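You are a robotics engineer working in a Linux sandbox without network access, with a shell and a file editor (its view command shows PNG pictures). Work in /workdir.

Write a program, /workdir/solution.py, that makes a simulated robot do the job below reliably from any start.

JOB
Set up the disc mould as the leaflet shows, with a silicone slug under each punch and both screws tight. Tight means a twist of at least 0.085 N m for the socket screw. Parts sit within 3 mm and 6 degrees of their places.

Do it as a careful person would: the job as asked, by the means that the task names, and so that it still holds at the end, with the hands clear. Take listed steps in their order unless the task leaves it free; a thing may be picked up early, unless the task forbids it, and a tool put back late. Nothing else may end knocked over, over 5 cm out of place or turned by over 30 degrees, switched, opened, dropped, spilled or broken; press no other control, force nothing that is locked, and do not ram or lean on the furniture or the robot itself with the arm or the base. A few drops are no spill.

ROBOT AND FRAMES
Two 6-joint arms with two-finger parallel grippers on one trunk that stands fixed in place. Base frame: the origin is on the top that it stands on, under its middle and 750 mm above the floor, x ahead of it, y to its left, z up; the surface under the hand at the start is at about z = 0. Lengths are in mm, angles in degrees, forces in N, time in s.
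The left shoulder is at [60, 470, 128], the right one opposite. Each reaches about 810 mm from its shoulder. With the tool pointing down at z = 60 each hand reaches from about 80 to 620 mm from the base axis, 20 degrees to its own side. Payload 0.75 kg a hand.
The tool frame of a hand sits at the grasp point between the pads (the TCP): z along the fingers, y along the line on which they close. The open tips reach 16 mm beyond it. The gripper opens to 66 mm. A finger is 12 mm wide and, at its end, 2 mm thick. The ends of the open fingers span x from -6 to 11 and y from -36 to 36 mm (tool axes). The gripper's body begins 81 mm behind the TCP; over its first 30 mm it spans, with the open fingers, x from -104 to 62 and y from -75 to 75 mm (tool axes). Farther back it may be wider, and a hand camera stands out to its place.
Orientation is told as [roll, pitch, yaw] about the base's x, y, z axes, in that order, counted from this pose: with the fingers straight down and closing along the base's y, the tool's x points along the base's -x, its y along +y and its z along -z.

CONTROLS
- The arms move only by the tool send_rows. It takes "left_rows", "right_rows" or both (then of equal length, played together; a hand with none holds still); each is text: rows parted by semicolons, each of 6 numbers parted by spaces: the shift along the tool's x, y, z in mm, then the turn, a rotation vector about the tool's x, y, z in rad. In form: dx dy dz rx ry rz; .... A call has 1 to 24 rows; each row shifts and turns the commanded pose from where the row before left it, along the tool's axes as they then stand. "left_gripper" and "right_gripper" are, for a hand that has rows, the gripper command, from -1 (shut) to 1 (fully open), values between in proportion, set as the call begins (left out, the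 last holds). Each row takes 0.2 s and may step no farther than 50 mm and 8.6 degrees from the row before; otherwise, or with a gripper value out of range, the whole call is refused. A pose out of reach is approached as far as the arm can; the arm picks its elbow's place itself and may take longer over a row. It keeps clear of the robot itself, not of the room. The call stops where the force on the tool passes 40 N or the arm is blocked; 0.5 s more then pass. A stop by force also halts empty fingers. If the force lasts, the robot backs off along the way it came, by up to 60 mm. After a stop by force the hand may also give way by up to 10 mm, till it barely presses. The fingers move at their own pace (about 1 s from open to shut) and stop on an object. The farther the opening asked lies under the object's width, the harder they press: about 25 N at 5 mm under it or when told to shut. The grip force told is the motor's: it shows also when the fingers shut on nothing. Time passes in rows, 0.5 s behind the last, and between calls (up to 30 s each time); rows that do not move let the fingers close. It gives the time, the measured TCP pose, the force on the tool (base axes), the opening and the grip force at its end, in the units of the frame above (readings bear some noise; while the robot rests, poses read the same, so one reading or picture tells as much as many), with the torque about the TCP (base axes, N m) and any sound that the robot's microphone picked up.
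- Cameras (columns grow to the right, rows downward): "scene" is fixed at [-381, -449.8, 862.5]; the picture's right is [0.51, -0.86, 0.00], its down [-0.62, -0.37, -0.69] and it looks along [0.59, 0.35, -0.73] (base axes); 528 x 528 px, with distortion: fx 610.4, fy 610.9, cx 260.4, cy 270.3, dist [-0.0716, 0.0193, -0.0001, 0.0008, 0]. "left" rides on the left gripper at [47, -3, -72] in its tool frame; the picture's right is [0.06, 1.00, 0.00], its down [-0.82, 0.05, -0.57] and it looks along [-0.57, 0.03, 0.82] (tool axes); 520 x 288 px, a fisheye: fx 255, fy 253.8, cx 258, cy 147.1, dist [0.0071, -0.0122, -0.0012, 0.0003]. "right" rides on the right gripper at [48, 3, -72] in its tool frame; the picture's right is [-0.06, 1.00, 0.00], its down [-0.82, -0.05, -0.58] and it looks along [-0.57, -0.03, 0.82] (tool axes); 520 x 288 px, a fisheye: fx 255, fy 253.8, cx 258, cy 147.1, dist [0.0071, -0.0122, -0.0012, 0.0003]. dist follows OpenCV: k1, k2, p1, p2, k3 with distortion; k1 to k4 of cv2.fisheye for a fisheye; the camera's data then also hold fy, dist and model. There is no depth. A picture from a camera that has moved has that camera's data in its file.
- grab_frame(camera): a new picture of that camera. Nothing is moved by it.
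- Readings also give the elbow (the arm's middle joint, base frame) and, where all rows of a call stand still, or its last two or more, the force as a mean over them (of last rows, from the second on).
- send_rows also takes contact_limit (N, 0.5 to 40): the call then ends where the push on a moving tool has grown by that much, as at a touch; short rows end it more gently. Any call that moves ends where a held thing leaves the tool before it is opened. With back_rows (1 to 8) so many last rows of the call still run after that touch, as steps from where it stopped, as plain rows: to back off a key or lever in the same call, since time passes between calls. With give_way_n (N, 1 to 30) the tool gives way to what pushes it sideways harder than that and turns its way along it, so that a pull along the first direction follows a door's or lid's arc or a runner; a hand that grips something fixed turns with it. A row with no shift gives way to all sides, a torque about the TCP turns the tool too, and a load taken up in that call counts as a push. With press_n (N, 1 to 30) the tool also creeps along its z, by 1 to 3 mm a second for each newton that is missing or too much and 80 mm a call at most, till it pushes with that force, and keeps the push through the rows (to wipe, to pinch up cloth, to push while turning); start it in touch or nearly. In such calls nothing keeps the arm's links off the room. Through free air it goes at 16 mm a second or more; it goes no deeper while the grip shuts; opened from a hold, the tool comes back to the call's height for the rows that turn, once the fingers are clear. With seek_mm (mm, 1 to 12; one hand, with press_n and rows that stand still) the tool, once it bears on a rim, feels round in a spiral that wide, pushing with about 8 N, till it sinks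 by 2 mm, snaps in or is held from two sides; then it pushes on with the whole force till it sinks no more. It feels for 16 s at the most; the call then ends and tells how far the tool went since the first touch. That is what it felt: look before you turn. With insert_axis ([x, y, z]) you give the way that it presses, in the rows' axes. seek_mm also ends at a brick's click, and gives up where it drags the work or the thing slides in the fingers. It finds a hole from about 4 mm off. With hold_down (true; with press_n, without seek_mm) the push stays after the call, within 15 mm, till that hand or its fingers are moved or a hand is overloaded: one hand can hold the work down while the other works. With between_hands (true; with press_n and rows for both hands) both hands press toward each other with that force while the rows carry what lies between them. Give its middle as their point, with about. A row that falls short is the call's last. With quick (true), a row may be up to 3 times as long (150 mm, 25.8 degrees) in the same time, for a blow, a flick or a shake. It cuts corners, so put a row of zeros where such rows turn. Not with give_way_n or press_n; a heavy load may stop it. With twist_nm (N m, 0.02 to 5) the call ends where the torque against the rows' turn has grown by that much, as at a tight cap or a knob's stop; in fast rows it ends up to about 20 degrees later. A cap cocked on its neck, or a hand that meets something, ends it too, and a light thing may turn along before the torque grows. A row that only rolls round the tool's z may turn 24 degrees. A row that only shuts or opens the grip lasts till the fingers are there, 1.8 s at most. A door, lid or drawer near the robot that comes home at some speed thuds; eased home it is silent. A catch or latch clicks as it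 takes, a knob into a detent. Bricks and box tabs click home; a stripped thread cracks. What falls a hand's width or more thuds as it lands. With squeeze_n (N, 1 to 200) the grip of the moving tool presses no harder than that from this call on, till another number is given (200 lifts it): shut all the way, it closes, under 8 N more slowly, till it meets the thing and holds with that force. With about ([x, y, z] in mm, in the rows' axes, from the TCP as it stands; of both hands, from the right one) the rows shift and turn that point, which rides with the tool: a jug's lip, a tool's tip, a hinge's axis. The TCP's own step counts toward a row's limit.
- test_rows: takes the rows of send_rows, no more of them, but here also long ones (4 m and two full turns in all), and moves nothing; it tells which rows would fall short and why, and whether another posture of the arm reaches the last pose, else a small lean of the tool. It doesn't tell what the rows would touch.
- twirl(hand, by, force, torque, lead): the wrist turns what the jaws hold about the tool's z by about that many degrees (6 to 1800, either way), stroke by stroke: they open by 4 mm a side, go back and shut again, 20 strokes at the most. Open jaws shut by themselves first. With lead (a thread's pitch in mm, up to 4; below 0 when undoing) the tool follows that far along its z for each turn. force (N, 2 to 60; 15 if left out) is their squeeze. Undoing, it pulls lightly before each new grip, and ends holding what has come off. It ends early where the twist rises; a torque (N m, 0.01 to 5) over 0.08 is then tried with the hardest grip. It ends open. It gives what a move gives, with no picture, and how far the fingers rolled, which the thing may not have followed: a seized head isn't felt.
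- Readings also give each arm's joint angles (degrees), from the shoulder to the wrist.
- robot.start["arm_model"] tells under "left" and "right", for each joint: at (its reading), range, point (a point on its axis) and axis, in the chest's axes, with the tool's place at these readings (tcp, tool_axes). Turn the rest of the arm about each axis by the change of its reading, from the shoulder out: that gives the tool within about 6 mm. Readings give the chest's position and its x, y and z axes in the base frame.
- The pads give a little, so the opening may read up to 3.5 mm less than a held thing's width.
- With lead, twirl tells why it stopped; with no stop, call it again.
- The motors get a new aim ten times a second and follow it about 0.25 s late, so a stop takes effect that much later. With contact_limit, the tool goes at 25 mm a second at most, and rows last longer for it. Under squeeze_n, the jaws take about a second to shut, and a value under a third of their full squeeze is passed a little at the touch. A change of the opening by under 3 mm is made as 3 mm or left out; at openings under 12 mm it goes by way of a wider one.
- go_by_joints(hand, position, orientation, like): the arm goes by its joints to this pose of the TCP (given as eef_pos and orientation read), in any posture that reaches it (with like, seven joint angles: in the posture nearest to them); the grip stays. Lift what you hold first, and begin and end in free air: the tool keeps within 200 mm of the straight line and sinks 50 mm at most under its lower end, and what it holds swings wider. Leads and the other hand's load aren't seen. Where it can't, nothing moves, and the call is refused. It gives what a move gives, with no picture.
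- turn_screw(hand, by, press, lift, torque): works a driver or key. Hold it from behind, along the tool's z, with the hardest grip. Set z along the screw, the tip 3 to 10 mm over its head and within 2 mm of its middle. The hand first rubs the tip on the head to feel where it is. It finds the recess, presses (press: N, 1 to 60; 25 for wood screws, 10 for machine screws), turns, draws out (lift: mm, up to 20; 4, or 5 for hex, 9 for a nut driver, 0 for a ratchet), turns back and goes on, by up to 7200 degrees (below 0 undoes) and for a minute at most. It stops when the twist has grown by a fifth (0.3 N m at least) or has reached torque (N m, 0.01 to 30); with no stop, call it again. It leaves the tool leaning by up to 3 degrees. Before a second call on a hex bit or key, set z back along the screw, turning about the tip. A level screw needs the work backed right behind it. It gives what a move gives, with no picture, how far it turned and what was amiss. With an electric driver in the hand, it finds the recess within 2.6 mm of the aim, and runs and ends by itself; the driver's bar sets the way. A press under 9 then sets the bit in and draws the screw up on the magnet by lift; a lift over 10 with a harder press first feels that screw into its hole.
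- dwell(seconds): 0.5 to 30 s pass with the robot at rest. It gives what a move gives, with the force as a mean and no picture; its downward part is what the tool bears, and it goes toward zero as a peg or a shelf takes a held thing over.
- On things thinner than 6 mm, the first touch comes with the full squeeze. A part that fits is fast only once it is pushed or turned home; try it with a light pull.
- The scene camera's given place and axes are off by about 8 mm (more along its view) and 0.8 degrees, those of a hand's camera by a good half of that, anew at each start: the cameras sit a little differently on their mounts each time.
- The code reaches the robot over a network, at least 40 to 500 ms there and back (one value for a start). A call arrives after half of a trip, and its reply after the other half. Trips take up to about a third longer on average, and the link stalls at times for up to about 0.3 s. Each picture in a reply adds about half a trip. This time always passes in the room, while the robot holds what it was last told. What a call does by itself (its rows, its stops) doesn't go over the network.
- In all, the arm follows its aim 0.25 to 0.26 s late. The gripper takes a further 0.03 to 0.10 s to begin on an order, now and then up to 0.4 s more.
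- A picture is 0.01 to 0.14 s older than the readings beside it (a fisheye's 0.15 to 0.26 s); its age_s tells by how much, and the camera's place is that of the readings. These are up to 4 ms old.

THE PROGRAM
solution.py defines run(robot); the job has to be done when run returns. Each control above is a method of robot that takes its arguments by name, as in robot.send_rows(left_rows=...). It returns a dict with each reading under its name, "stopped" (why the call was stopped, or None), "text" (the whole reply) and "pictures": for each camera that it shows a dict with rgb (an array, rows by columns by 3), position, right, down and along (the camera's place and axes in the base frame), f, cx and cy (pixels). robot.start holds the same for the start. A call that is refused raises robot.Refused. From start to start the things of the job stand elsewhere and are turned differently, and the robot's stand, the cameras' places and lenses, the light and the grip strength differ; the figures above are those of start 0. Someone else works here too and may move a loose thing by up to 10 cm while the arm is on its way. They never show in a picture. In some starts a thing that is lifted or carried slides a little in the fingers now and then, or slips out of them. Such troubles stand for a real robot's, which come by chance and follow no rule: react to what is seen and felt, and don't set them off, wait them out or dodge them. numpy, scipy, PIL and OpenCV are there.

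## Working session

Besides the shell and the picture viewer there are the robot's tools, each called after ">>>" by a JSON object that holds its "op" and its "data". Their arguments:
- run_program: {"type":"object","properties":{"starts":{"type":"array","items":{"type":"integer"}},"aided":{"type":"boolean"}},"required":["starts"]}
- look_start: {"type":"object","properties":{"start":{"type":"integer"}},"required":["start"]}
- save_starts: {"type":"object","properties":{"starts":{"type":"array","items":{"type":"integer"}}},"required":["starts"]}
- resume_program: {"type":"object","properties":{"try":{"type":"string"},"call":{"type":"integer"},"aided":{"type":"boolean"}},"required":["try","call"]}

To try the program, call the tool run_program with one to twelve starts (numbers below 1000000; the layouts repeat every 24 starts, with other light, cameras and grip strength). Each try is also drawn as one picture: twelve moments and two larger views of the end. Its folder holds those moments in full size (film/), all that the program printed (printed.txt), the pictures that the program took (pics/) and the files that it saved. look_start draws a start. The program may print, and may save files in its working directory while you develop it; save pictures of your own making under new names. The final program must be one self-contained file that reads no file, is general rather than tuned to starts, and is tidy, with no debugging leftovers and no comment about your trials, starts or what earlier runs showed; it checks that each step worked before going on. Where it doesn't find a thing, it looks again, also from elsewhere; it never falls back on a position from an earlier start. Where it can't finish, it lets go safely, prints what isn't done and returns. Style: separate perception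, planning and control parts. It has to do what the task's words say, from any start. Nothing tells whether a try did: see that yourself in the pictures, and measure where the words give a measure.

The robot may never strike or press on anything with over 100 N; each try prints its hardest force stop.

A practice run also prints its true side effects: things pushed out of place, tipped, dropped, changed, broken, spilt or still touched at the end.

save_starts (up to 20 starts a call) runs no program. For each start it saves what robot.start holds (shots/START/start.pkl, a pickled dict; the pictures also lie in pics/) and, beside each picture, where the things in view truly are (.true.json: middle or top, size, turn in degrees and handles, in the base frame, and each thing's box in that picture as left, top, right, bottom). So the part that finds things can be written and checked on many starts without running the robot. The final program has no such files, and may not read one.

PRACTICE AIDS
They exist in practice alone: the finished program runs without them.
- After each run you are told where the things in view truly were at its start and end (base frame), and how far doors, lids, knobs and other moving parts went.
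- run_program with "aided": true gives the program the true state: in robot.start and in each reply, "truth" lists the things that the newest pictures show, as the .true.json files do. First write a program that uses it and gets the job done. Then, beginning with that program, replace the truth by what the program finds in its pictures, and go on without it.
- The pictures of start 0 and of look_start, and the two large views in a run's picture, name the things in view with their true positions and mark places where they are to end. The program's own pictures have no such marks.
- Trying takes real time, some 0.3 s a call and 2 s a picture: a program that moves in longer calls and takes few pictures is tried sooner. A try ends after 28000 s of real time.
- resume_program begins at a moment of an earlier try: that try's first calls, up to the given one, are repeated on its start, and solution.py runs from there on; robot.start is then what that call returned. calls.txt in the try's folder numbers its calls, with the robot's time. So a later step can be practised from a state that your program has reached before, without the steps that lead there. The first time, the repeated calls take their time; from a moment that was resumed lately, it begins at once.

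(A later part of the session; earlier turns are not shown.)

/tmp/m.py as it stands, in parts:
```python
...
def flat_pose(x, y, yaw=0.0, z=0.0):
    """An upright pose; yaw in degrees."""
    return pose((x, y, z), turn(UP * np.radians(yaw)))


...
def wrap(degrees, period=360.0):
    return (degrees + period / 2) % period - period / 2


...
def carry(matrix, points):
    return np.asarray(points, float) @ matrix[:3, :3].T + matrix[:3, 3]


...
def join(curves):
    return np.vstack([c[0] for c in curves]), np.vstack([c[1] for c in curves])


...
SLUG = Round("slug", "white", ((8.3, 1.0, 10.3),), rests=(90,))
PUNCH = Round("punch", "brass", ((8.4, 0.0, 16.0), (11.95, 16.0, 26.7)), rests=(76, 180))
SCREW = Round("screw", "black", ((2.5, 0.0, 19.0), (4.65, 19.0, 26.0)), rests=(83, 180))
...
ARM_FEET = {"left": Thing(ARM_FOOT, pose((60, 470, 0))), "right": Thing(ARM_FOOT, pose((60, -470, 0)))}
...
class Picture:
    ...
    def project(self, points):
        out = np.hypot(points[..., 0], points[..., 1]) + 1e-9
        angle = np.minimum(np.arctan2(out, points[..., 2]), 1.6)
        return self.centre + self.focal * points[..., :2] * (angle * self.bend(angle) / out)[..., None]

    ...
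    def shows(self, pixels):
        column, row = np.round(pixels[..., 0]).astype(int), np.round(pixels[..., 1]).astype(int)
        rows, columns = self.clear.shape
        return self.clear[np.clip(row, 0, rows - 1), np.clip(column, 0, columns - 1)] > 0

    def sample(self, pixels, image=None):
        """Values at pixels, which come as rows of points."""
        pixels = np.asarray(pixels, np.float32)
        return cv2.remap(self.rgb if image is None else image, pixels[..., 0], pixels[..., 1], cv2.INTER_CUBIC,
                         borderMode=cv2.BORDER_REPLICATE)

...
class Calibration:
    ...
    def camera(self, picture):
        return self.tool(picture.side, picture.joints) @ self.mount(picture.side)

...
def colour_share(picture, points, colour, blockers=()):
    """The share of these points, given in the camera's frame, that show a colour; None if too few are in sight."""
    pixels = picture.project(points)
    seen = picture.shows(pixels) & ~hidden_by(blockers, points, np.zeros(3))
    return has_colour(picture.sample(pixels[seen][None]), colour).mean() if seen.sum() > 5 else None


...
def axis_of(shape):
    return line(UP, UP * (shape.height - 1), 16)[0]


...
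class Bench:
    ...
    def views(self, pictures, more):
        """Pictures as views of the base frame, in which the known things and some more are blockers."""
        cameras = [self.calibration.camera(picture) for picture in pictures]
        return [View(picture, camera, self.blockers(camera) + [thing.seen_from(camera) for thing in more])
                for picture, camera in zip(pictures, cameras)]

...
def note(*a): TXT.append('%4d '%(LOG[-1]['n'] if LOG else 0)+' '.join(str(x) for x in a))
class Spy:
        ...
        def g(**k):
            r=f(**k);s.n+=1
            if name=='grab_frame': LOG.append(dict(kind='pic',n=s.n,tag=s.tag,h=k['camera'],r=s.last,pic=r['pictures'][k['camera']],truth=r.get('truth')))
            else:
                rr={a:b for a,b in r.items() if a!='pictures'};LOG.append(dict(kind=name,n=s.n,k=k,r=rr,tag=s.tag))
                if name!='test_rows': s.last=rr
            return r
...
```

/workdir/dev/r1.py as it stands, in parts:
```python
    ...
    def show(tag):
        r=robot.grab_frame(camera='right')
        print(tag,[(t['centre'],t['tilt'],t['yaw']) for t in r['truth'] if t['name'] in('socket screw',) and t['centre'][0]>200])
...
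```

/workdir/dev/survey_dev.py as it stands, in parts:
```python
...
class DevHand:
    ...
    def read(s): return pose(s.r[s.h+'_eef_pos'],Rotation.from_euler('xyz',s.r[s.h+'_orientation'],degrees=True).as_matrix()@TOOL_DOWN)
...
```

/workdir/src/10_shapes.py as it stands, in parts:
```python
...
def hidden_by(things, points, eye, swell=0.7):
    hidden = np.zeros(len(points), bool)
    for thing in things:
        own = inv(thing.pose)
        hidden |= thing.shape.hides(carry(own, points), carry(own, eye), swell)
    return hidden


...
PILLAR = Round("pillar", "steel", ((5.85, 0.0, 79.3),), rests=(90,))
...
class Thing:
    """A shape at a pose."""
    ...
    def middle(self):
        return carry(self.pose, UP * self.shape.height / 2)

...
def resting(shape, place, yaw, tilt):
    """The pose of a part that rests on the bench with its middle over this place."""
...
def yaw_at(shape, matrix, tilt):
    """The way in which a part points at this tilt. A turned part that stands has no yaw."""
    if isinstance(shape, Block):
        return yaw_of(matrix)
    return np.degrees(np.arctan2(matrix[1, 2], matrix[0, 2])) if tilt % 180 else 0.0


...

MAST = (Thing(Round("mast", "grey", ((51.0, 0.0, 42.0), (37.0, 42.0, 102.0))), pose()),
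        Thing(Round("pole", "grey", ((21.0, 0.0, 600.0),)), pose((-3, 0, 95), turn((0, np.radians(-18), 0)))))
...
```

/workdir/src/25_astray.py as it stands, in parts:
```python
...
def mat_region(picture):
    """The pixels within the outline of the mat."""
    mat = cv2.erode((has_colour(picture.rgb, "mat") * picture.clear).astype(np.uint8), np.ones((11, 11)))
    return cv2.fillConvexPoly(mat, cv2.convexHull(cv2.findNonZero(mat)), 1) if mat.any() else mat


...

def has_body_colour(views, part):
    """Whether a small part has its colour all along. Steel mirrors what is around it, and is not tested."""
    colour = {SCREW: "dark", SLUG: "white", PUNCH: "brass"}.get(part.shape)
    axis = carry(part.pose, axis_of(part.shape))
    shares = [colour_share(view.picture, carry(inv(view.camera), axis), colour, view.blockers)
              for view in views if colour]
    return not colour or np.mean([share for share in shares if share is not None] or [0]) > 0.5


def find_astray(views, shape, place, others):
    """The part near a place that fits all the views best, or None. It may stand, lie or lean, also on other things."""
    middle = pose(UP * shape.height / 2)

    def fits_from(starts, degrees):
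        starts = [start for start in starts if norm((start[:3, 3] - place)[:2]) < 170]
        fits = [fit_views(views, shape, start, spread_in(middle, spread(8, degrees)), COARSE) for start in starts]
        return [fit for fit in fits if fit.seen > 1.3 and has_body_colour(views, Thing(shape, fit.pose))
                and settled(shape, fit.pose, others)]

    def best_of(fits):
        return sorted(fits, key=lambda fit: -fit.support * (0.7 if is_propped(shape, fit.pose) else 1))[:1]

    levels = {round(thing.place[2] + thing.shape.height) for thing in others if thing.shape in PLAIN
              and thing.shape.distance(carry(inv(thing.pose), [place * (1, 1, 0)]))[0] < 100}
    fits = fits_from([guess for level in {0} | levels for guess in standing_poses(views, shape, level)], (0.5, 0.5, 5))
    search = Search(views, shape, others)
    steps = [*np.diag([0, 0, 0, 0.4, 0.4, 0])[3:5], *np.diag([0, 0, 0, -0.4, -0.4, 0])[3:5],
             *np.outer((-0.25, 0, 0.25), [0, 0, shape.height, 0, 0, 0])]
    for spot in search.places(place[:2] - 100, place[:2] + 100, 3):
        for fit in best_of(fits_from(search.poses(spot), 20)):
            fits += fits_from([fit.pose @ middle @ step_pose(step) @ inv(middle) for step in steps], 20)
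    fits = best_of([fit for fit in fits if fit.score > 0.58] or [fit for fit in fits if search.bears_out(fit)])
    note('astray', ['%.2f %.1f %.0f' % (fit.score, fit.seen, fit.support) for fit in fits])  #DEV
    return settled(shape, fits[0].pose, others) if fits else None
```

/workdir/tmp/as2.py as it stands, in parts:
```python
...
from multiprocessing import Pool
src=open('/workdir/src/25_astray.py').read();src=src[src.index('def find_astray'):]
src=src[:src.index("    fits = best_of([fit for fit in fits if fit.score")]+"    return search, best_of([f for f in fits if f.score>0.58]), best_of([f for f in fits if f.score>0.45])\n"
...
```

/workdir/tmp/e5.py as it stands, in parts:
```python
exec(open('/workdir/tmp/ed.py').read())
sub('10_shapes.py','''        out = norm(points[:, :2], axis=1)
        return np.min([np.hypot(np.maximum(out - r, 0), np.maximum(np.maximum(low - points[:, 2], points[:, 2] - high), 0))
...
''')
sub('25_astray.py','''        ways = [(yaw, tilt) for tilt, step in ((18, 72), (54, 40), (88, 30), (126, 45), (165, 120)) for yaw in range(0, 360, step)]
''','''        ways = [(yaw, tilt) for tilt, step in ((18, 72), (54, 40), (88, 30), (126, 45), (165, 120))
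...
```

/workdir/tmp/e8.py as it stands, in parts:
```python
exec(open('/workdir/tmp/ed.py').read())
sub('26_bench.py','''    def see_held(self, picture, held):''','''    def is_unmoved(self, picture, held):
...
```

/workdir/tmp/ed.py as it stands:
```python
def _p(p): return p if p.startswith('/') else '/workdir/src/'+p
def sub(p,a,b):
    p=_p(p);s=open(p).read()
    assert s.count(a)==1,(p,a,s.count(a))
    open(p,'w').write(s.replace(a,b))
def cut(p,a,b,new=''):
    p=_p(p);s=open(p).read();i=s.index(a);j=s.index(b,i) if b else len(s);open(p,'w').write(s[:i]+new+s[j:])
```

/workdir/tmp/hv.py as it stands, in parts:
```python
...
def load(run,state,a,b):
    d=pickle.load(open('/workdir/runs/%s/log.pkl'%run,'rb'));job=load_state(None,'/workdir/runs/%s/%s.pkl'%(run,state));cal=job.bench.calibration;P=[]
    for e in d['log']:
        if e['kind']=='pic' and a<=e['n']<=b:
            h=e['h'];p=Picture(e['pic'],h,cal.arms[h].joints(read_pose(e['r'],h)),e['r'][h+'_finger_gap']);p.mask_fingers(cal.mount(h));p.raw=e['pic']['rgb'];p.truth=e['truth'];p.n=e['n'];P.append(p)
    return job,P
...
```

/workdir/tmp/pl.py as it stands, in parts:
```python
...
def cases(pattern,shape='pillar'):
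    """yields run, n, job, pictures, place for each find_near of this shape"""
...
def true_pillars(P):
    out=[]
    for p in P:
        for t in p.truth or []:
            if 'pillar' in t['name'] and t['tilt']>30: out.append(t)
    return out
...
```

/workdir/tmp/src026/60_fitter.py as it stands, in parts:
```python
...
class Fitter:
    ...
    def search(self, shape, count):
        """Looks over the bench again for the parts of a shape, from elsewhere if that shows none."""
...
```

View /workdir/tmp/v.png

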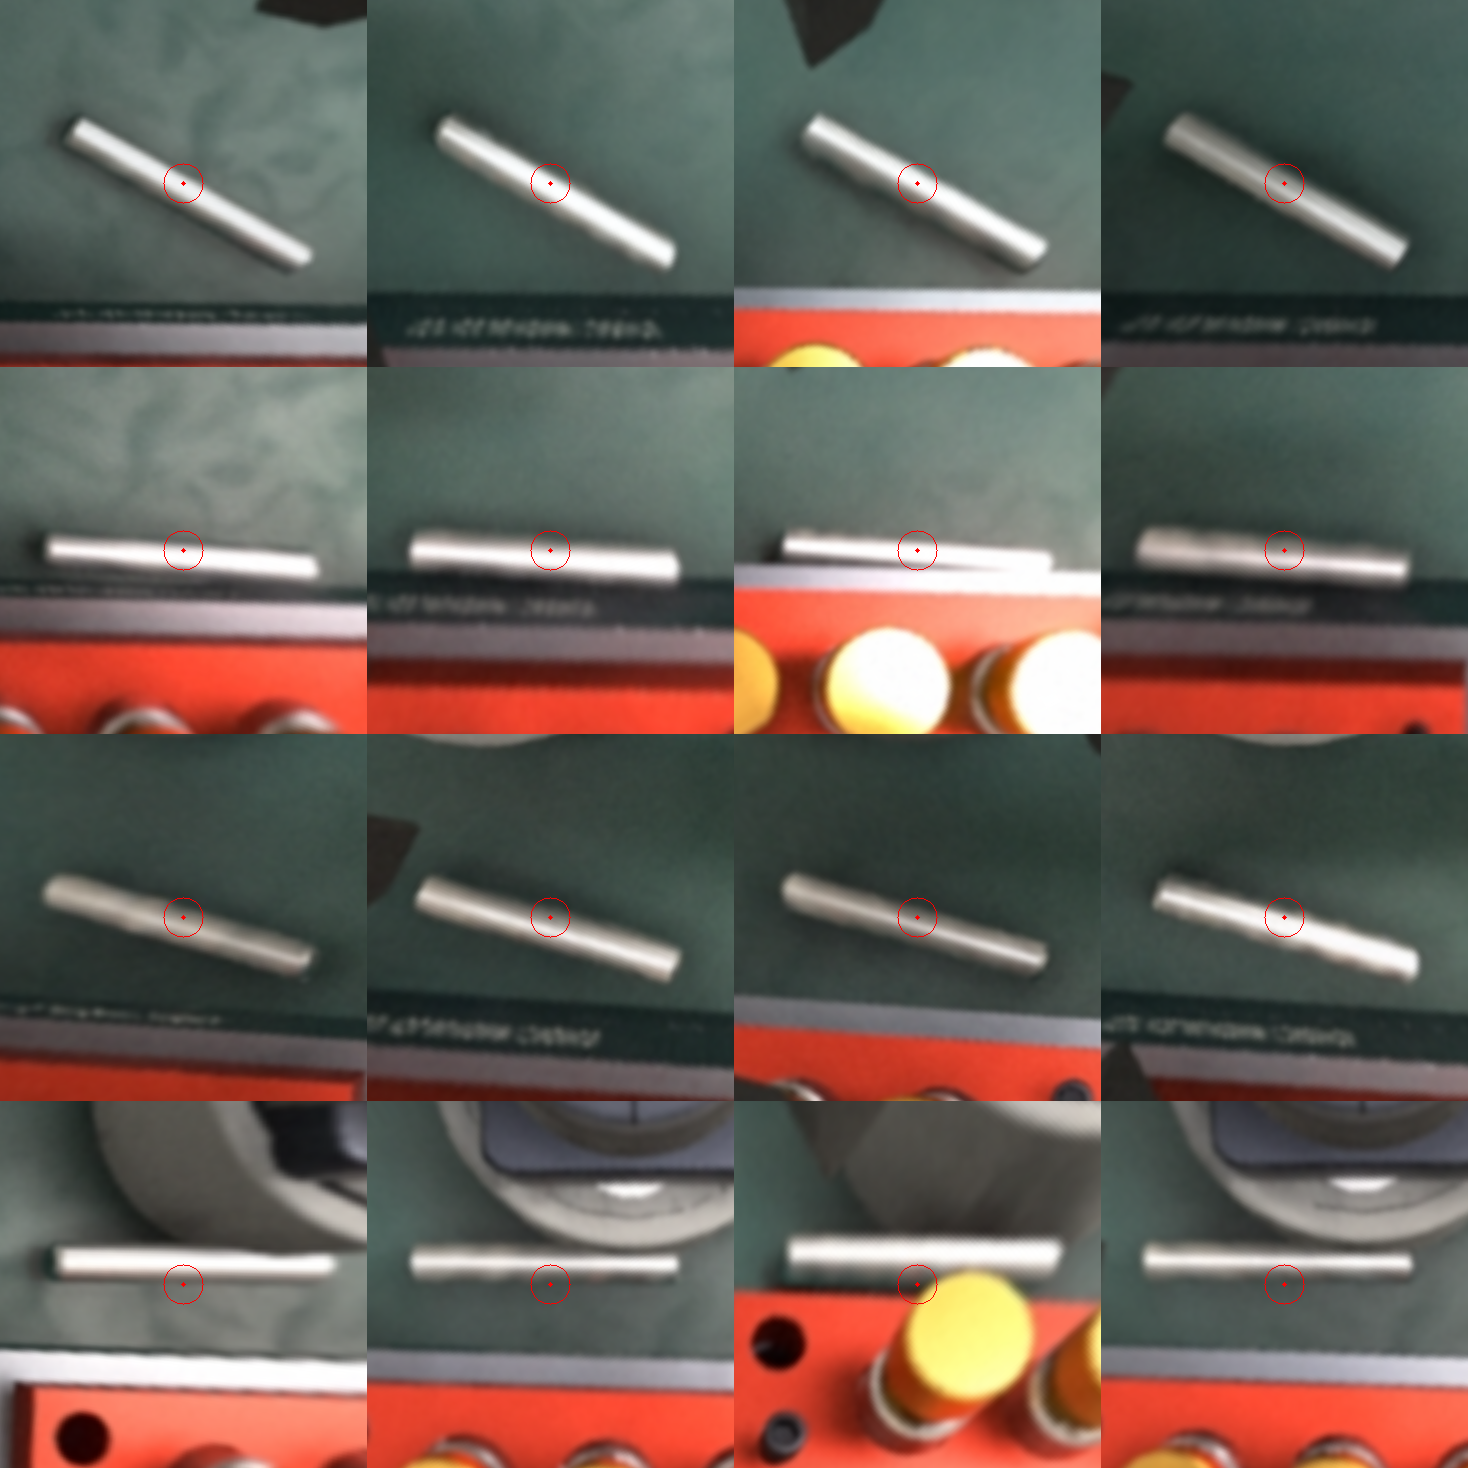

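```bash
cd /workdir; python - <<'E'
exec(open('/workdir/tmp/ed.py').read())
sub('25_astray.py','''def find_astray(views''','''def gleam_map(view, points, across):
    """How much brighter than the ground beside them these points of a level are, from 0 to 1; and which are in sight."""
    seen_from = carry(inv(view.camera), points)
    pixels = view.picture.project(seen_from)
    seen = view.picture.shows(pixels) & (norm(seen_from, axis=2) < 480)
    seen &= ~hidden_by(view.blockers, seen_from.reshape(-1, 3), np.zeros(3), 0.0).reshape(seen.shape)
    white = view.picture.sample(pixels).min(2) * seen
    ground = cv2.morphologyEx(np.where(seen, white, 255).astype(np.float32), cv2.MORPH_OPEN, np.ones((across, across)))
    gleam = np.maximum(white - ground - 8, 0)
    return (seen * gleam / (gleam + 20 + 0.3 * ground)).astype(np.float32), seen.astype(np.float32)


def find_gleaming(views, shape, place, reach):
    """A steel rod that lies on the bench within this reach of a place, or None.

    Its flanks mirror the mat, so it is found by the bright bar along its top.
    """
    cell = 1.0 + reach / 200
    steps = np.arange(-reach - shape.height, reach + shape.height, cell)
    points = np.dstack(np.meshgrid(steps, steps, shape.radius + 0.5, indexing="ij")) + place * (1, 1, 0)
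    gleam, seen = np.sum([gleam_map(view, points, int(3.2 * shape.radius / cell)) for view in views], axis=0)
    gleam = (gleam + 0.03) / (seen + 0.2)
    half = int(0.7 * shape.height / cell)
    offsets = cell * np.dstack(np.meshgrid(*2 * [np.arange(-half, half + 1)], 0, indexing="ij"))
    best = (0.0, None)
    for yaw in np.arange(0.0, 180.0, 2.0):
        along, aside, _ = np.abs(carry(flat_pose(0, 0, -yaw), offsets)).transpose(2, 0, 1)
        bar = np.clip(shape.height / 2 - along, 0, 1) * np.clip(1.2 - aside / shape.radius, 0, 1)
        beside = (along < shape.height / 2) & (np.abs(aside - 1.6 * shape.radius) < 1.5)
        beyond = (np.abs(along - 0.6 * shape.height) < 5) & (aside < 3)
        kernel = bar / bar.sum() - 0.7 * beside / beside.sum() - 0.4 * beyond / beyond.sum()
        scores = cv2.filter2D(gleam, -1, kernel) * (np.abs(points - place)[..., :2].max(2) < reach)
        best = max(best, (scores.max(), resting(shape, points.reshape(-1, 3)[scores.argmax()], yaw, 90)), key=first_of)
    note('gleam %.2f' % best[0])  #DEV
    return Thing(shape, best[1]) if best[0] > 0.0 else None


def find_astray(views''')
sub('10_shapes.py','((51.0, 0.0, 42.0), (37.0, 42.0, 102.0))','((51.0, 0.0, 42.0), (37.0, 42.0, 102.0))')
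E
cat > tmp/pl2.py <<'E'
exec(open('/workdir/tmp/pl.py').read().split("\nif __name__")[0])
import time,collections
seen=collections.Counter()
for run,n,st,place,k in cases(sys.argv[1]):
    seen[run]+=1
    if seen[run]>int(sys.argv[2]): continue
    job,P=load(run,st,n-20,n);P=P[-k:];B=job.bench
    t=true_pillars(P);t0=time.time()
    r=find_gleaming(B.views(P,[]),PILLAR,place,130);s=TXT[-1].split()[-1]
    one=''
    if t and r and norm(r.middle-t[0]['centre'])<15:
        for v in B.views(P,[]):
            q=find_gleaming([v],PILLAR,r.middle,12);one+=' | %s %s'%(TXT[-1].split()[-1],q and (q.middle-r.middle)[:2].round().astype(int))
    print(run[4:],n,place[:2],s,r and (r.middle[:2].round(),round(yaw_at(PILLAR,r.pose,90)%180)),t and (t[0]['centre'][:2],(t[0]['yaw']+90)%180),'%.1fs'%(time.time()-t0),one)
E
python tmp/pl2.py '041_*' 6
```

```text
start101 937 [161. -35.] 0.59 (array([148., -46.]), 62) ([146.0, -48.0], 61.0) 2.9s  | 0.42 [0 0] | 0.57 [1 0] | 0.48 [-1  0] | 0.60 [ 0 -1]
start101 959 [150. -48.] 0.58 (array([149., -46.]), 60) ([146.0, -48.0], 61.0) 2.9s  | 0.41 [0 1] | 0.57 [0 0] | 0.47 [-1  0] | 0.60 [ 0 -1]
start101 983 [150. -48.] 0.58 (array([149., -46.]), 62) ([146.0, -48.0], 61.0) 3.1s  | 0.41 [0 1] | 0.55 [ 0 -1] | 0.47 [-1  0] | 0.60 [ 0 -1]
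start101 1020 [130. -90.] 0.54 (array([148., -45.]), 62) ([146.0, -48.0], 61.0) 3.0s  | 0.40 [0 0] | 0.55 [1 0] | 0.43 [-1  0] | 0.45 [-1 -2]
start101 1033 [ 290. -251.] 0.07 (array([ 204., -158.]), 178) ([146.0, -48.0], 61.0) 1.2s 
start101 1075 [233. 546.] 0.04 (array([152., 574.]), 88) ([146.0, -48.0], 61.0) 1.2s 
start102 902 [204. -59.] 0.60 (array([275., -54.]), 108) ([272.0, -53.0], 108.0) 3.1s  | 0.37 [0 3] | 0.59 [1 0] | 0.47 [0 1] | 0.53 [ 1 -4]
start102 939 [276. -53.] 0.59 (array([275., -53.]), 108) ([272.0, -53.0], 108.0) 3.0s  | 0.51 [0 1] | 0.55 [ 1 -2] | 0.49 [-1  1] | 0.57 [ 0 -3]
start103 930 [  77. -102.] 0.57 (array([  54., -100.]), 52) ([51.0, -103.0], 52.0) 2.9s  | 0.41 [0 1] | 0.53 [1 1] | 0.50 [-1  1] | 0.59 [ 0 -1]
start104 990 [124.  40.] 0.24 (array([50., -1.]), 106) ([53.0, 3.0], 104.0) 3.0s  | 0.20 [ 5 -4] | 0.18 [2 1] | 0.25 [0 0] | 0.05 [-2  5]
start104 1032 [ 288. -268.] 0.07 (array([ 315., -189.]), 96) ([53.0, 3.0], 104.0) 1.2s 
start104 1047 [ 34. -39.] 0.23 (array([49.,  6.]), 106) ([53.0, 3.0], 104.0) 2.9s  | 0.17 [3 0] | 0.24 [0 1] | 0.19 [ 3 -3] | 0.26 [ 0 -2]
start104 1110 [ 289. -327.] 0.06 (array([ 311., -363.]), 90) ([53.0, 3.0], 104.0) 1.2s 
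start104 1124 [-104. -118.] 0.26 (array([   4., -162.]), 86) ([53.0, 3.0], 104.0) 1.5s 
start104 1179 [60.  3.] 0.28 (array([50., -0.]), 106) ([53.0, 3.0], 104.0) 3.1s  | 0.24 [ 1 -2] | 0.30 [2 2] | 0.25 [-1 -1] | 0.28 [1 2]
start105 905 [196. -91.] 0.65 (array([ 277., -181.]), 46) ([279.0, -181.0], 45.0) 3.2s  | 0.60 [0 1] | 0.20 [0 5] | 0.02 [-12  12] | 0.61 [ 0 -2]
start105 942 [ 278. -178.] 0.61 (array([ 275., -181.]), 46) ([279.0, -181.0], 45.0) 3.0s  | 0.53 [2 1] | 0.61 [1 0] | 0.42 [0 2] | 0.62 [ 1 -1]
start106 901 [118.  25.] 0.63 (array([112.,   4.]), 74) ([109.0, 5.0], 74.0) 3.0s  | 0.55 [0 0] | 0.57 [1 1] | 0.53 [0 1] | 0.57 [1 3]
start106 943 [114. -37.] 0.56 (array([111.,   6.]), 74) ([109.0, 5.0], 74.0) 3.0s  | 0.41 [0 2] | 0.55 [1 1] | 0.49 [-1  1] | 0.56 [1 0]
start106 956 [ 272. -370.] 0.08 (array([ 360., -264.]), 160) ([109.0, 5.0], 74.0) 1.2s 
start106 995 [276. 540.] 0.03 (array([154., 524.]), 110) ([109.0, 5.0], 74.0) 1.2s 
start106 1008 [233. 546.] 0.04 (array([152., 574.]), 86) ([109.0, 5.0], 74.0) 1.2s 
start106 1046 [ 278. -324.] 0.07 (array([ 379., -271.]), 174) ([109.0, 5.0], 74.0) 1.2s 
start107 826 [156. -19.] 0.48 (array([163., -32.]), 84) ([162.0, -30.0], 85.0) 3.2s  | 0.42 [1 2] | 0.54 [1 0] | 0.22 [0 0] | 0.55 [ 1 -1]
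start107 863 [ 311. -249.] 0.07 (array([ 196., -160.]), 178) ([162.0, -30.0], 85.0) 1.3s 
start107 876 [ 324. -325.] 0.07 (array([ 304., -229.]), 162) ([162.0, -30.0], 85.0) 1.2s 
start107 918 [447. 330.] 0.14 (array([507., 434.]), 112) ([162.0, -30.0], 85.0) 1.2s 
start107 931 [275. 540.] 0.03 (array([208., 563.]), 128) ([162.0, -30.0], 85.0) 1.3s 
start107 968 [169. -77.] 0.41 (array([164., -31.]), 84) ([162.0, -30.0], 85.0) 3.1s  | 0.38 [-1  2] | 0.39 [-1 -3] | 0.10 [2 0] | 0.48 [-1 -2]
start108 972 [171. -83.] 0.39 (array([254., -78.]), 84) ([255.0, -78.0], 85.0) 3.1s  | 0.16 [0 2] | 0.36 [0 0] | 0.39 [-1  1] | 0.29 [ 0 -2]
start108 1010 [ 270. -144.] 0.32 (array([254., -76.]), 84) ([255.0, -78.0], 85.0) 3.0s  | 0.40 [-1  1] | 0.33 [-1 -2] | 0.04 [3 0] | 0.28 [-1 -4]
start108 1023 [ 263. -202.] 0.35 (array([253., -75.]), 84) ([255.0, -78.0], 85.0) 2.9s  | 0.39 [0 1] | 0.45 [ 0 -1] | 0.04 [4 2] | 0.02 [-4 -4]
start108 1065 [425. 373.] 0.17 (array([450., 441.]), 92) ([255.0, -78.0], 85.0) 1.2s 
start108 1078 [436. 416.] 0.20 (array([456., 469.]), 78) ([255.0, -78.0], 85.0) 1.2s 
start108 1111 [250. -77.] 0.37 (array([254., -78.]), 84) ([255.0, -78.0], 85.0) 2.8s  | 0.40 [0 2] | 0.39 [0 0] | 0.15 [-1  1] | 0.35 [-1 -2]
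start109 923 [204. -50.] 0.55 (array([204., -68.]), 102) ([201.0, -68.0], 103.0) 2.9s  | 0.46 [0 2] | 0.52 [0 0] | 0.48 [-2  3] | 0.50 [ 0 -2]
start109 960 [ 204. -105.] 0.53 (array([203., -65.]), 102) ([201.0, -68.0], 103.0) 2.8s  | 0.46 [1 1] | 0.44 [ 2 -4] | 0.44 [-1  2] | 0.51 [ 1 -3]
start110 902 [220. -45.] 0.32 (array([349., -53.]), 92) ([348.0, -54.0], 94.0) 2.7s  | 0.05 [ 3 -3] | 0.60 [ 5 -2] | 0.46 [3 2] | 0.51 [ 4 -5]
start110 939 [352. -42.] 0.60 (array([352., -55.]), 94) ([348.0, -54.0], 94.0) 2.8s  | 0.55 [0 0] | 0.55 [0 0] | 0.47 [-1  2] | 0.56 [-1 -2]
start111 1053 [64. -6.] 0.26 (array([ 46., -27.]), 86) ([52.0, -26.0], 89.0) 2.9s  | 0.20 [-2  2] | 0.26 [ 0 -2] | 0.26 [-1  0] | 0.24 [ 0 -2]
start111 1090 [ 217. -220.] 0.08 (array([ 100., -112.]), 178) ([52.0, -26.0], 89.0) 1.2s 
start111 1103 [ 48. -71.] 0.24 (array([ 47., -26.]), 88) ([52.0, -26.0], 89.0) 3.0s  | 0.19 [-2  1] | 0.27 [ 2 -1] | 0.25 [-2  0] | 0.22 [-2 -3]
start111 1142 [416. 370.] 0.15 (array([446., 453.]), 106) ([52.0, -26.0], 89.0) 1.2s 
start111 1155 [439. 403.] 0.25 (array([444., 474.]), 86) ([52.0, -26.0], 89.0) 1.2s 
start111 1192 [ 226. -272.] 0.06 (array([ 249., -308.]), 88) ([52.0, -26.0], 89.0) 1.2s 
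start81 841 [105. -62.] 0.51 (array([104., -42.]), 76) ([107.0, -43.0], 76.0) 2.9s  | 0.38 [-1  2] | 0.52 [1 1] | 0.50 [-2  1] | 0.54 [ 0 -3]
```

```bash
cd /workdir; cp -r src tmp/src_ctx10; grep -n -A8 'def tool_at' src/*.py; python - <<'E'
exec(open('/workdir/tmp/ed.py').read())
cut('25_astray.py','def gleam_map(','def find_astray(','')
open('/workdir/src/25_astray.py','a').write('''

def gleam_map(view, points, across):
    """How much brighter these points of a level are than the mat so many cells across, from 0 to 1; and which show."""
    picture, seen_from = view.picture, carry(inv(view.camera), points)
    pixels = picture.project(seen_from)
    seen = picture.shows(pixels) & (picture.sample(pixels, mat_region(picture)) > 0) & (norm(seen_from, axis=2) < 480)
    seen &= ~hidden_by(view.blockers, seen_from.reshape(-1, 3), np.zeros(3), -1.5).reshape(seen.shape)
    white = np.where(seen, picture.sample(pixels).min(2), 255).astype(np.float32)
    ground = cv2.morphologyEx(white, cv2.MORPH_OPEN, np.ones((across, across)))
    gleam = np.maximum(white - ground - 8, 0)
    return np.array([seen * gleam / (gleam + 20 + 0.3 * ground), seen], np.float32)


def find_gleaming(views, shape, place, reach, yaws=range(0, 180, 2)):
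    """A steel rod that lies on the mat within this reach of a place, or None.

    Its flanks mirror the mat, so that it has no clear outline. It is found by the bright bar along its top.
    """
    cell, length = 1.0 + reach / 200, shape.height
    steps = np.arange(-reach - length, reach + length, cell)
    points = np.dstack(np.meshgrid(steps, steps, 1.6 * shape.radius, indexing="ij")) + place * (1, 1, 0)
    gleam, seen = sum(gleam_map(view, points, int(3.2 * shape.radius / cell)) for view in views)
    steps = cell * np.arange(-int(0.7 * length / cell), int(0.7 * length / cell) + 1)
    offsets, best = np.dstack(np.meshgrid(steps, steps, 0, indexing="ij")), (0.2, None)
    for yaw in yaws:
        along, aside, _ = np.abs(carry(flat_pose(0, 0, -yaw), offsets)).transpose(2, 0, 1)
        bar = np.clip(length / 2 - along, 0, 1) * np.clip(1.2 - aside / shape.radius, 0, 1)
        beside = (along < length / 2) & (np.abs(aside - 1.6 * shape.radius) < 1.5)
        beyond = (np.abs(along - 0.6 * length) < 5) & (aside < 3)
        kernel = bar / bar.sum() - 0.7 * beside / beside.sum() - 0.4 * beyond / beyond.sum()
        scores = cv2.filter2D(gleam / (seen + 0.2), -1, kernel) * (np.abs(points - place)[..., :2].max(2) < reach)
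        lying = resting(shape, points.reshape(-1, 3)[scores.argmax()], yaw, 90)
        best = max(best, (scores.max(), Thing(shape, lying)), key=first_of)
    note('gleam %.2f' % best[0], best[1] and best[1].middle)  #DEV
    return best[1]
''')
E
cat > tmp/pl3.py <<'E'
exec(open('/workdir/tmp/pl.py').read().split("\nif __name__")[0])
import time,collections
# survey pictures and grasp-time pictures
for f in sorted(glob.glob('/workdir/runs/041_*/notes.txt')):
    run=f.split('/')[-2];L=open(f).read().split('\n')
    sts=sorted((int(g.split('_')[-1][:-4]),g.split('/')[-1][:-4]) for g in glob.glob('/workdir/runs/%s/state*_*.pkl'%run))
    for l in [l for l in L if 'suspects pillar' in l][:3]:
        n=int(l.split()[0]);job,P=load(run,[s for j,s in sts if j<n][-1],n-30,n);P=[p for p in P if p.side==P[-1].side][-8:];B=job.bench
        V=B.views(P,[*B.keys,*ARM_FEET.values()]);t0=time.time();mid=np.mean([v.camera[:3,3] for v in V],0)
        r=find_gleaming(V,PILLAR,mid,330);t=true_pillars(P)
        print(run[4:],n,'survey',P[0].side,TXT[-1],t and t[0]['centre'][:2],'%.1fs'%(time.time()-t0))
    drop=[int(l.split()[0]) for l in L if 'FORCED DROP pillar' in l]
    for k,l in enumerate(L):
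        if drop and 'take pillar' in l and l.endswith(' 90') and 'look' in l:
            n=int(l.split()[0]);job,P=load(run,[s for j,s in sts if j<=n][-1],n+1,n+8);B=job.bench
            job,Q=load(run,[s for j,s in sts if j<=n][-1],n-16,n)
            r=find_gleaming(B.views(Q[-4:],[]),PILLAR,np.array(re.search(r'\[(.*?)\]',l).group(1).split(),float),130) if len(Q)>2 else None
            if not r: continue
            out=''
            for p in P[:2]:
                y=yaw_at(PILLAR,r.pose,90);q=find_gleaming(B.views([p],[]),PILLAR,r.middle,12,y+np.arange(-8,9,2))
                out+=' | '+TXT[-1].split()[2]+(' %s %d'%(carry(flat_pose(0,0,-y),q.middle-r.middle)[:2].round(1),wrap(yaw_at(PILLAR,q.pose,90)-y)) if q else '')
            print(run[4:],n,' '.join(l.split()[3:6]),out)
E
python tmp/pl3.py; python tmp/pl2.py '041_*' 12 | awk '{print $1,$2,$5,$6,$7,$8,$9,$10,$11,$12,$13}' | cut -c1-90 | grep -v None | head -70
```

```text
src/30_kin.py:79:def tool_at(place, heading, lean=0.0):
src/30_kin.py-80-    """The tool's pose with its camera facing this way, and its fingers leaning forward; in degrees."""
src/30_kin.py-81-    return pose(place, turn(UP * np.radians(heading)) @ turn((0, -np.radians(lean), 0)) @ TOOL_DOWN)
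src/30_kin.py-82-
src/30_kin.py-83-
src/30_kin.py-84-def steering(slopes, shift, yaw=None):
src/30_kin.py-85-    """The turns of waist, shoulder and one wrist joint that make a small shift; with the roll, also a small yaw."""
src/30_kin.py-86-    axes, roll = ([0, 1, 2], []) if yaw is None else ([0, 1, 2, 5], [5])
src/30_kin.py-87-    joints = max(([0, 1, wrist, *roll] for wrist in (3, 4)),
start101 1007 survey right    0 gleam 0.52 [148.03 -46.56   5.85] [146.0, -48.0] 3.2s
start101 1062 survey left    0 gleam 0.61 [146.77 -48.92   5.85] [146.0, -48.0] 3.2s
start101 1112 survey right    0 gleam 0.48 [146.68 -48.43   5.85] [146.0, -48.0] 3.0s
start101 937 right -48 192  | 0.51 [-4.   0.4] -2
start101 959 right -96 180  | 0.52 [-2.1 -0.9] 0
start102 926 survey right    0 gleam 0.55 [272.58 -52.38   5.85] [272.0, -53.0] 3.4s
start104 1019 survey right    0 gleam 0.23 [ 57.04 -19.44   5.85] [53.0, 3.0] 3.3s
start104 1074 survey left    0 gleam 0.31 [53.06  1.44  5.85] [53.0, 3.0] 3.3s
start104 1097 survey right    0 gleam 0.24 [52.61  2.48  5.85] [53.0, 3.0] 3.0s
start105 929 survey right    0 gleam 0.57 [ 274.69 -180.42    5.85] [279.0, -181.0] 3.3s
start105 942 right -96 180  | 0.54 [-0.2  0. ] 0 | 0.54 [-0.2  0. ] 0
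start106 930 survey right    0 gleam 0.52 [109.65   6.23   5.85] [109.0, 5.0] 3.4s
start106 982 survey left    0 gleam 0.59 [111.76   6.43   5.85] [109.0, 5.0] 3.3s
start106 1032 survey right    0 gleam 0.48 [110.66   6.83   5.85] [109.0, 5.0] 2.9s
start107 850 survey right    0 gleam 0.40 [162.33 -31.97   5.85] [162.0, -30.0] 3.3s
start107 905 survey left    0 gleam 0.53 [160.79 -32.82   5.85] [162.0, -30.0] 3.4s
start107 955 survey right    0 gleam 0.40 [162.44 -31.76   5.85] [162.0, -30.0] 3.0s
start108 997 survey right    0 gleam 0.47 [250.98 -77.93   5.85] [255.0, -78.0] 3.6s
start108 1052 survey left    0 gleam 0.40 [252.73 -77.47   5.85] [255.0, -78.0] 3.7s
start108 1098 survey right    0 gleam 0.49 [252.31 -76.33   5.85] [255.0, -78.0] 3.3s
start109 947 survey right    0 gleam 0.49 [202.05 -66.15   5.85] [201.0, -68.0] 3.6s
start109 960 right -40 180  | 0.41 [ 6.1 -1.4] 0 | 0.42 [ 8.4 -0.9] 2
start110 926 survey right    0 gleam 0.61 [349.7  -55.79   5.85] [348.0, -54.0] 3.5s
start111 1077 survey right    0 gleam 0.26 [ 43.96 -62.61   5.85] [52.0, -26.0] 3.5s
start111 1129 survey left    0 gleam 0.24 [ 45.46 -63.67   5.85] [52.0, -26.0] 3.5s
start111 1179 survey right    0 gleam 0.31 [ 44.79 -62.75   5.85] [52.0, -26.0] 3.0s
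start81 843 left -48 180  | 0.50 [-3.5  0.4] -2 | 0.47 [-3.5  0.4] -2
start101 937 5.85] (array([148., -46.]), 62) ([146.0, -48.0], 61.0) 2.9s |
start101 959 5.85] (array([149., -46.]), 60) ([146.0, -48.0], 61.0) 3.0s |
start101 983 5.85] (array([149., -46.]), 62) ([146.0, -48.0], 61.0) 3.0s |
start101 1020 5.85] (array([148., -45.]), 60) ([146.0, -48.0], 61.0) 3.0s |
start101 1140 -14.] 5.85] (array([148., -47.]), 60) ([146.0, -48.0], 61.0) 3.0s
start101 1193 5.85] (array([ -12., -185.]), 78) ([146.0, -48.0], 61.0) 1.2s
start101 1206 5.85] (array([148., -47.]), 60) ([146.0, -48.0], 61.0) 3.0s |
start102 902 5.85] (array([274., -54.]), 108) ([272.0, -53.0], 108.0) 3.1s |
start102 939 5.85] (array([275., -54.]), 108) ([272.0, -53.0], 108.0) 2.9s |
start103 930 -102.] 5.85] (array([ 54., -100.]), 52) ([51.0, -103.0], 52.0)
start104 990 5.85] (array([52., 2.]), 104) ([53.0, 3.0], 104.0) 3.0s |
start104 1047 -39.] 5.85] (array([51., 4.]), 104) ([53.0, 3.0], 104.0) 3.0s
start104 1124 5.85] (array([ 2., -159.]), 82) ([53.0, 3.0], 104.0) 1.2s
start104 1179 5.85] (array([52., 2.]), 104) ([53.0, 3.0], 104.0) 3.0s |
start104 1336 5.85] (array([52., 2.]), 104) ([53.0, 3.0], 104.0) 3.0s |
start104 1352 -39.] 5.85] (array([51., 4.]), 104) ([53.0, 3.0], 104.0) 3.0s
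start105 905 5.85] (array([ 275., -180.]), 46) ([279.0, -181.0], 45.0) 3.0s
start105 942 -178.] 5.85] (array([ 275., -181.]), 46) ([279.0, -181.0], 45.0)
start106 901 5.85] (array([112., 5.]), 74) ([109.0, 5.0], 74.0) 3.1s |
start106 943 5.85] (array([111., 6.]), 74) ([109.0, 5.0], 74.0) 3.0s |
start107 826 5.85] (array([163., -32.]), 86) ([162.0, -30.0], 85.0) 2.9s |
start107 918 5.85] (array([495., 459.]), 94) ([162.0, -30.0], 85.0) 1.3s 
start107 968 5.85] (array([163., -32.]), 86) ([162.0, -30.0], 85.0) 2.8s |
start107 982 -27.] 5.85] (array([162., -32.]), 86) ([162.0, -30.0], 85.0) 2.8s
start108 972 5.85] (array([252., -78.]), 84) ([255.0, -78.0], 85.0) 3.0s |
start108 1010 -144.] 5.85] (array([252., -78.]), 84) ([255.0, -78.0], 85.0) 3.1s
start108 1023 -202.] 5.85] (array([252., -78.]), 86) ([255.0, -78.0], 85.0) 3.1s
start108 1078 5.85] (array([449., 459.]), 86) ([255.0, -78.0], 85.0) 1.3s 
start108 1111 5.85] (array([252., -78.]), 84) ([255.0, -78.0], 85.0) 3.1s |
start108 1165 5.85] (array([252., -78.]), 84) ([255.0, -78.0], 85.0) 3.1s |
start108 1204 5.85] (array([454., 453.]), 72) ([255.0, -78.0], 85.0) 1.2s 
start108 1217 5.85] (array([465., 421.]), 84) ([255.0, -78.0], 85.0) 1.2s 
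start108 1251 -153.] 5.85] (array([252., -78.]), 84) ([255.0, -78.0], 85.0) 3.0s
start108 1306 -202.] 5.85] (array([252., -78.]), 84) ([255.0, -78.0], 85.0) 2.9s
start108 1319 5.85] (array([253., -78.]), 84) ([255.0, -78.0], 85.0) 3.0s |
start109 923 5.85] (array([203., -66.]), 102) ([201.0, -68.0], 103.0) 3.1s |
start109 960 -105.] 5.85] (array([203., -67.]), 102) ([201.0, -68.0], 103.0) 3.1s
start110 902 5.85] (array([349., -55.]), 94) ([348.0, -54.0], 94.0) 2.9s |
start110 939 5.85] (array([351., -55.]), 94) ([348.0, -54.0], 94.0) 2.9s |
start111 1053 5.85] (array([ 44., -60.]), 88) ([52.0, -26.0], 89.0) 1.2s
start111 1103 -71.] 5.85] (array([ 45., -51.]), 86) ([52.0, -26.0], 89.0)
start111 1205 -130.] 5.85] (array([ 46., -29.]), 88) ([52.0, -26.0], 89.0)
start111 1294 374.] 5.85] (array([-17., 460.]), 92) ([52.0, -26.0], 89.0) 1.2s
start111 1308 5.85] (array([445., 462.]), 80) ([52.0, -26.0], 89.0) 1.2s 
start111 1344 -73.] 5.85] (array([ 45., -51.]), 86) ([52.0, -26.0], 89.0)
start111 1357 -130.] 5.85] (array([ 46., -29.]), 90) ([52.0, -26.0], 89.0)
start81 841 5.85] (array([102., -44.]), 76) ([107.0, -43.0], 76.0) 2.9s |
```

```bash
cd /workdir; python - <<'E'
exec(open('/workdir/tmp/ed.py').read())
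sub('25_astray.py',' & (picture.sample(pixels, mat_region(picture)) > 0) & ',' & ')
sub('25_astray.py','''    note('gleam %.2f' % best[0], best[1] and best[1].middle)  #DEV
    return best[1]
''','''    rod = best[1]
    note('gleam %.2f' % best[0], rod and (rod.middle, share_in(views, carry(rod.pose, np.vstack([axis_of(shape) + (0, s, 0) for s in (-11, 11)])), "mat or its sheen"), share_in(views, carry(rod.pose, np.vstack([axis_of(shape) + (0, s, 0) for s in (-11, 11)])), "mat")))  #DEV
    flanks = np.vstack([axis_of(shape) + (0, side * 2 * shape.radius, 0) for side in (-1, 1)])
    return rod if rod and share_in(views, carry(rod.pose, flanks), "mat or its sheen") > 0.0 else None
''')
cut('25_astray.py','def has_body_colour(','def find_astray(','''def share_in(views, points, colour):
    """The mean share of these points that show a colour, among the views that have them in sight."""
    shares = [colour_share(view.picture, carry(inv(view.camera), points), colour, view.blockers) for view in views]
    return np.mean([share for share in shares if share is not None] or [0])


def has_body_colour(views, part):
    """Whether a small part has its colour all along. Steel mirrors what is around it, and is not tested."""
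    colour = {SCREW: "dark", SLUG: "white", PUNCH: "brass"}.get(part.shape)
    return not colour or share_in(views, carry(part.pose, axis_of(part.shape)), colour) > 0.5


''')
E
cat > tmp/pl2.py <<'E'
exec(open('/workdir/tmp/pl.py').read().split("\nif __name__")[0])
import time,collections
seen=collections.Counter();R=[]
for run,n,st,place,k in cases(sys.argv[1]):
    job,P=load(run,st,n-20,n);P=P[-k:];B=job.bench
    t=true_pillars(P)
    r=find_gleaming(B.views(P,[]),PILLAR,place,130)
    d=r and t and round(norm(r.middle-t[0]['centre']))
    if r: R.append((d or 999,run[4:],n,re.sub(r'np.float64|array','',TXT[-1][5:])))
for r in sorted(R): print(*r)
E
python tmp/pl2.py '041_*' | sed -E 's/(0\.[0-9]{2})[0-9]+/\1/g'; python tmp/pl3.py | grep -E '111|104' | sed -E 's/(0\.[0-9]{2})[0-9]+/\1/g'
```

```text
1 start110 902 gleam 0.61 (([348.95, -54.65,   5.85]), (1.0), (0.68))
2 start101 1140 gleam 0.56 (([147.95, -46.75,   5.85]), (1.0), (0.98))
2 start101 1459 gleam 0.56 (([147.95, -46.75,   5.85]), (1.0), (0.97))
2 start102 902 gleam 0.61 (([273.55, -53.8 ,   5.85]), (1.0), (1.0))
2 start104 990 gleam 0.32 (([51.65,  2.3 ,  5.85]), (1.0), (1.0))
2 start104 1179 gleam 0.40 (([52.  ,  1.6 ,  5.85]), (1.0), (1.0))
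2 start104 1336 gleam 0.39 (([52.  ,  1.6 ,  5.85]), (1.0), (1.0))
2 start104 1468 gleam 0.29 (([50.8 ,  4.05,  5.85]), (1.0), (0.81))
2 start106 943 gleam 0.57 (([110.95,   6.15,   5.85]), (1.0), (0.71))
2 start107 826 gleam 0.52 (([162.85, -31.95,   5.85]), (0.92), (0.59))
2 start107 968 gleam 0.42 (([162.65, -32.2 ,   5.85]), (0.64), (0.43))
2 start107 982 gleam 0.58 (([162.4 , -31.7 ,   5.85]), (0.70), (0.66))
2 start108 1319 gleam 0.43 (([252.6 , -77.65,   5.85]), (1.0), (1.0))
2 start109 923 gleam 0.56 (([202.6 , -66.25,   5.85]), (1.0), (0.81))
2 start109 960 gleam 0.55 (([202.6 , -66.8 ,   5.85]), (1.0), (0.69))
3 start101 937 gleam 0.58 (([148.05, -46.3 ,   5.85]), (1.0), (0.86))
3 start101 959 gleam 0.57 (([148.6 , -46.1 ,   5.85]), (1.0), (0.85))
3 start101 983 gleam 0.57 (([148.6 , -46.1 ,   5.85]), (1.0), (0.85))
3 start101 1206 gleam 0.54 (([148.4 , -46.85,   5.85]), (1.0), (0.81))
3 start101 1318 gleam 0.53 (([148.5 , -46.35,   5.85]), (1.0), (0.80))
3 start101 1471 gleam 0.53 (([147.  , -45.1 ,   5.85]), (1.0), (0.98))
3 start102 939 gleam 0.59 (([274.6 , -54.4 ,   5.85]), (1.0), (1.0))
3 start104 1047 gleam 0.34 (([50.75,  4.15,  5.85]), (1.0), (0.74))
3 start104 1352 gleam 0.33 (([50.75,  4.15,  5.85]), (1.0), (0.75))
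3 start106 901 gleam 0.63 (([111.65,   5.45,   5.85]), (1.0), (0.99))
3 start108 972 gleam 0.55 (([252.1 , -77.8 ,   5.85]), (1.0), (1.0))
3 start108 1010 gleam 0.36 (([252.1 , -77.75,   5.85]), (1.0), (1.0))
3 start108 1023 gleam 0.37 (([251.7 , -78.  ,   5.85]), (1.0), (1.0))
3 start108 1111 gleam 0.44 (([251.9 , -78.4 ,   5.85]), (1.0), (1.0))
3 start108 1165 gleam 0.55 (([251.55, -78.35,   5.85]), (1.0), (1.0))
3 start108 1251 gleam 0.38 (([252.45, -78.5 ,   5.85]), (1.0), (1.0))
3 start108 1306 gleam 0.37 (([251.7 , -78.  ,   5.85]), (1.0), (1.0))
3 start108 1526 gleam 0.39 (([252.45, -78.5 ,   5.85]), (1.0), (1.0))
3 start110 939 gleam 0.60 (([350.6 , -54.95,   5.85]), (1.0), (0.83))
4 start101 1020 gleam 0.53 (([148.4 , -45.2 ,   5.85]), (1.0), (0.81))
4 start103 930 gleam 0.58 (([  54.15, -100.1 ,    5.85]), (1.0), (0.77))
4 start105 905 gleam 0.67 (([ 275.45, -179.85,    5.85]), (1.0), (0.83))
4 start105 942 gleam 0.62 (([ 274.95, -181.05,    5.85]), (1.0), (0.89))
5 start81 841 gleam 0.54 (([101.95, -43.6 ,   5.85]), (1.0), (0.71))
7 start111 1205 gleam 0.27 (([ 45.8 , -29.1 ,   5.85]), (0.98), (0.12))
7 start111 1357 gleam 0.27 (([ 45.8 , -29.1 ,   5.85]), (0.89), (0.15))
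7 start111 1559 gleam 0.30 (([ 46.3 , -29.3 ,   5.85]), (0.86), (0.27))
7 start111 1662 gleam 0.28 (([ 45.8 , -29.1 ,   5.85]), (1.0), (0.14))
26 start111 1103 gleam 0.29 (([ 44.95, -50.95,   5.85]), (0.89), (0.46))
26 start111 1344 gleam 0.28 (([ 44.7 , -51.3 ,   5.85]), (1.0), (0.44))
26 start111 1547 gleam 0.28 (([ 44.95, -50.95,   5.85]), (0.91), (0.46))
32 start111 1053 gleam 0.30 (([ 44.45, -56.9 ,   5.85]), (0.95), (0.66))
170 start104 1124 gleam 0.30 (([   1.85, -159.  ,    5.85]), (0.43), (0.19))
175 start104 1415 gleam 0.31 (([   0.2 , -163.95,    5.85]), (0.43), (0.30))
208 start101 1193 gleam 0.38 (([ -12.  , -183.15,    5.85]), (0.52), (0.37))
208 start101 1369 gleam 0.38 (([ -12.  , -183.15,    5.85]), (0.56), (0.32))
491 start111 1294 gleam 0.32 (([-16.95, 460.05,   5.85]), (0.88), (0.0))
491 start111 1599 gleam 0.32 (([-16.95, 460.05,   5.85]), (0.81), (0.0))
540 start108 1217 gleam 0.24 (([463.1 , 420.55,   5.85]), (0.07), (0.0))
571 start108 1078 gleam 0.20 (([449.45, 459.15,   5.85]), (0.04), (0.0))
629 start111 1459 gleam 0.21 (([447.1 , 463.75,   5.85]), (0.07), (0.01))
636 start111 1155 gleam 0.27 (([444.2 , 474.2 ,   5.85]), (0.04), (0.0))
start101 1112 survey right    0 gleam 0.48 (array([146.68, -48.43,   5.85]), np.float64(1.0), np.float64(0.73)) [146.0, -48.0] 2.8s
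start104 1019 survey right    0 gleam 0.23 (array([ 57.04, -19.44,   5.85]), np.float64(1.0), np.float64(0.68)) [53.0, 3.0] 3.2s
start104 1074 survey left    0 gleam 0.30 (array([53.06,  1.44,  5.85]), np.float64(1.0), np.float64(0.97)) [53.0, 3.0] 3.1s
start104 1097 survey right    0 gleam 0.27 (array([49.96,  5.13,  5.85]), np.float64(1.0), np.float64(0.45)) [53.0, 3.0] 2.9s
start106 982 survey left    0 gleam 0.58 (array([111.76,   6.43,   5.85]), np.float64(1.0), np.float64(0.98)) [109.0, 5.0] 3.3s
start111 1077 survey right    0 gleam 0.27 (array([ 43.96, -62.61,   5.85]), np.float64(0.96), np.float64(0.61)) [52.0, -26.0] 3.0s
start111 1129 survey left    0 gleam 0.29 (array([-76.44, 415.98,   5.85]), np.float64(0.90), np.float64(0.65)) [52.0, -26.0] 3.0s
start111 1179 survey right    0 gleam 0.29 (array([ 44.79, -57.45,   5.85]), np.float64(0.95), np.float64(0.37)) [52.0, -26.0] 2.7s
```

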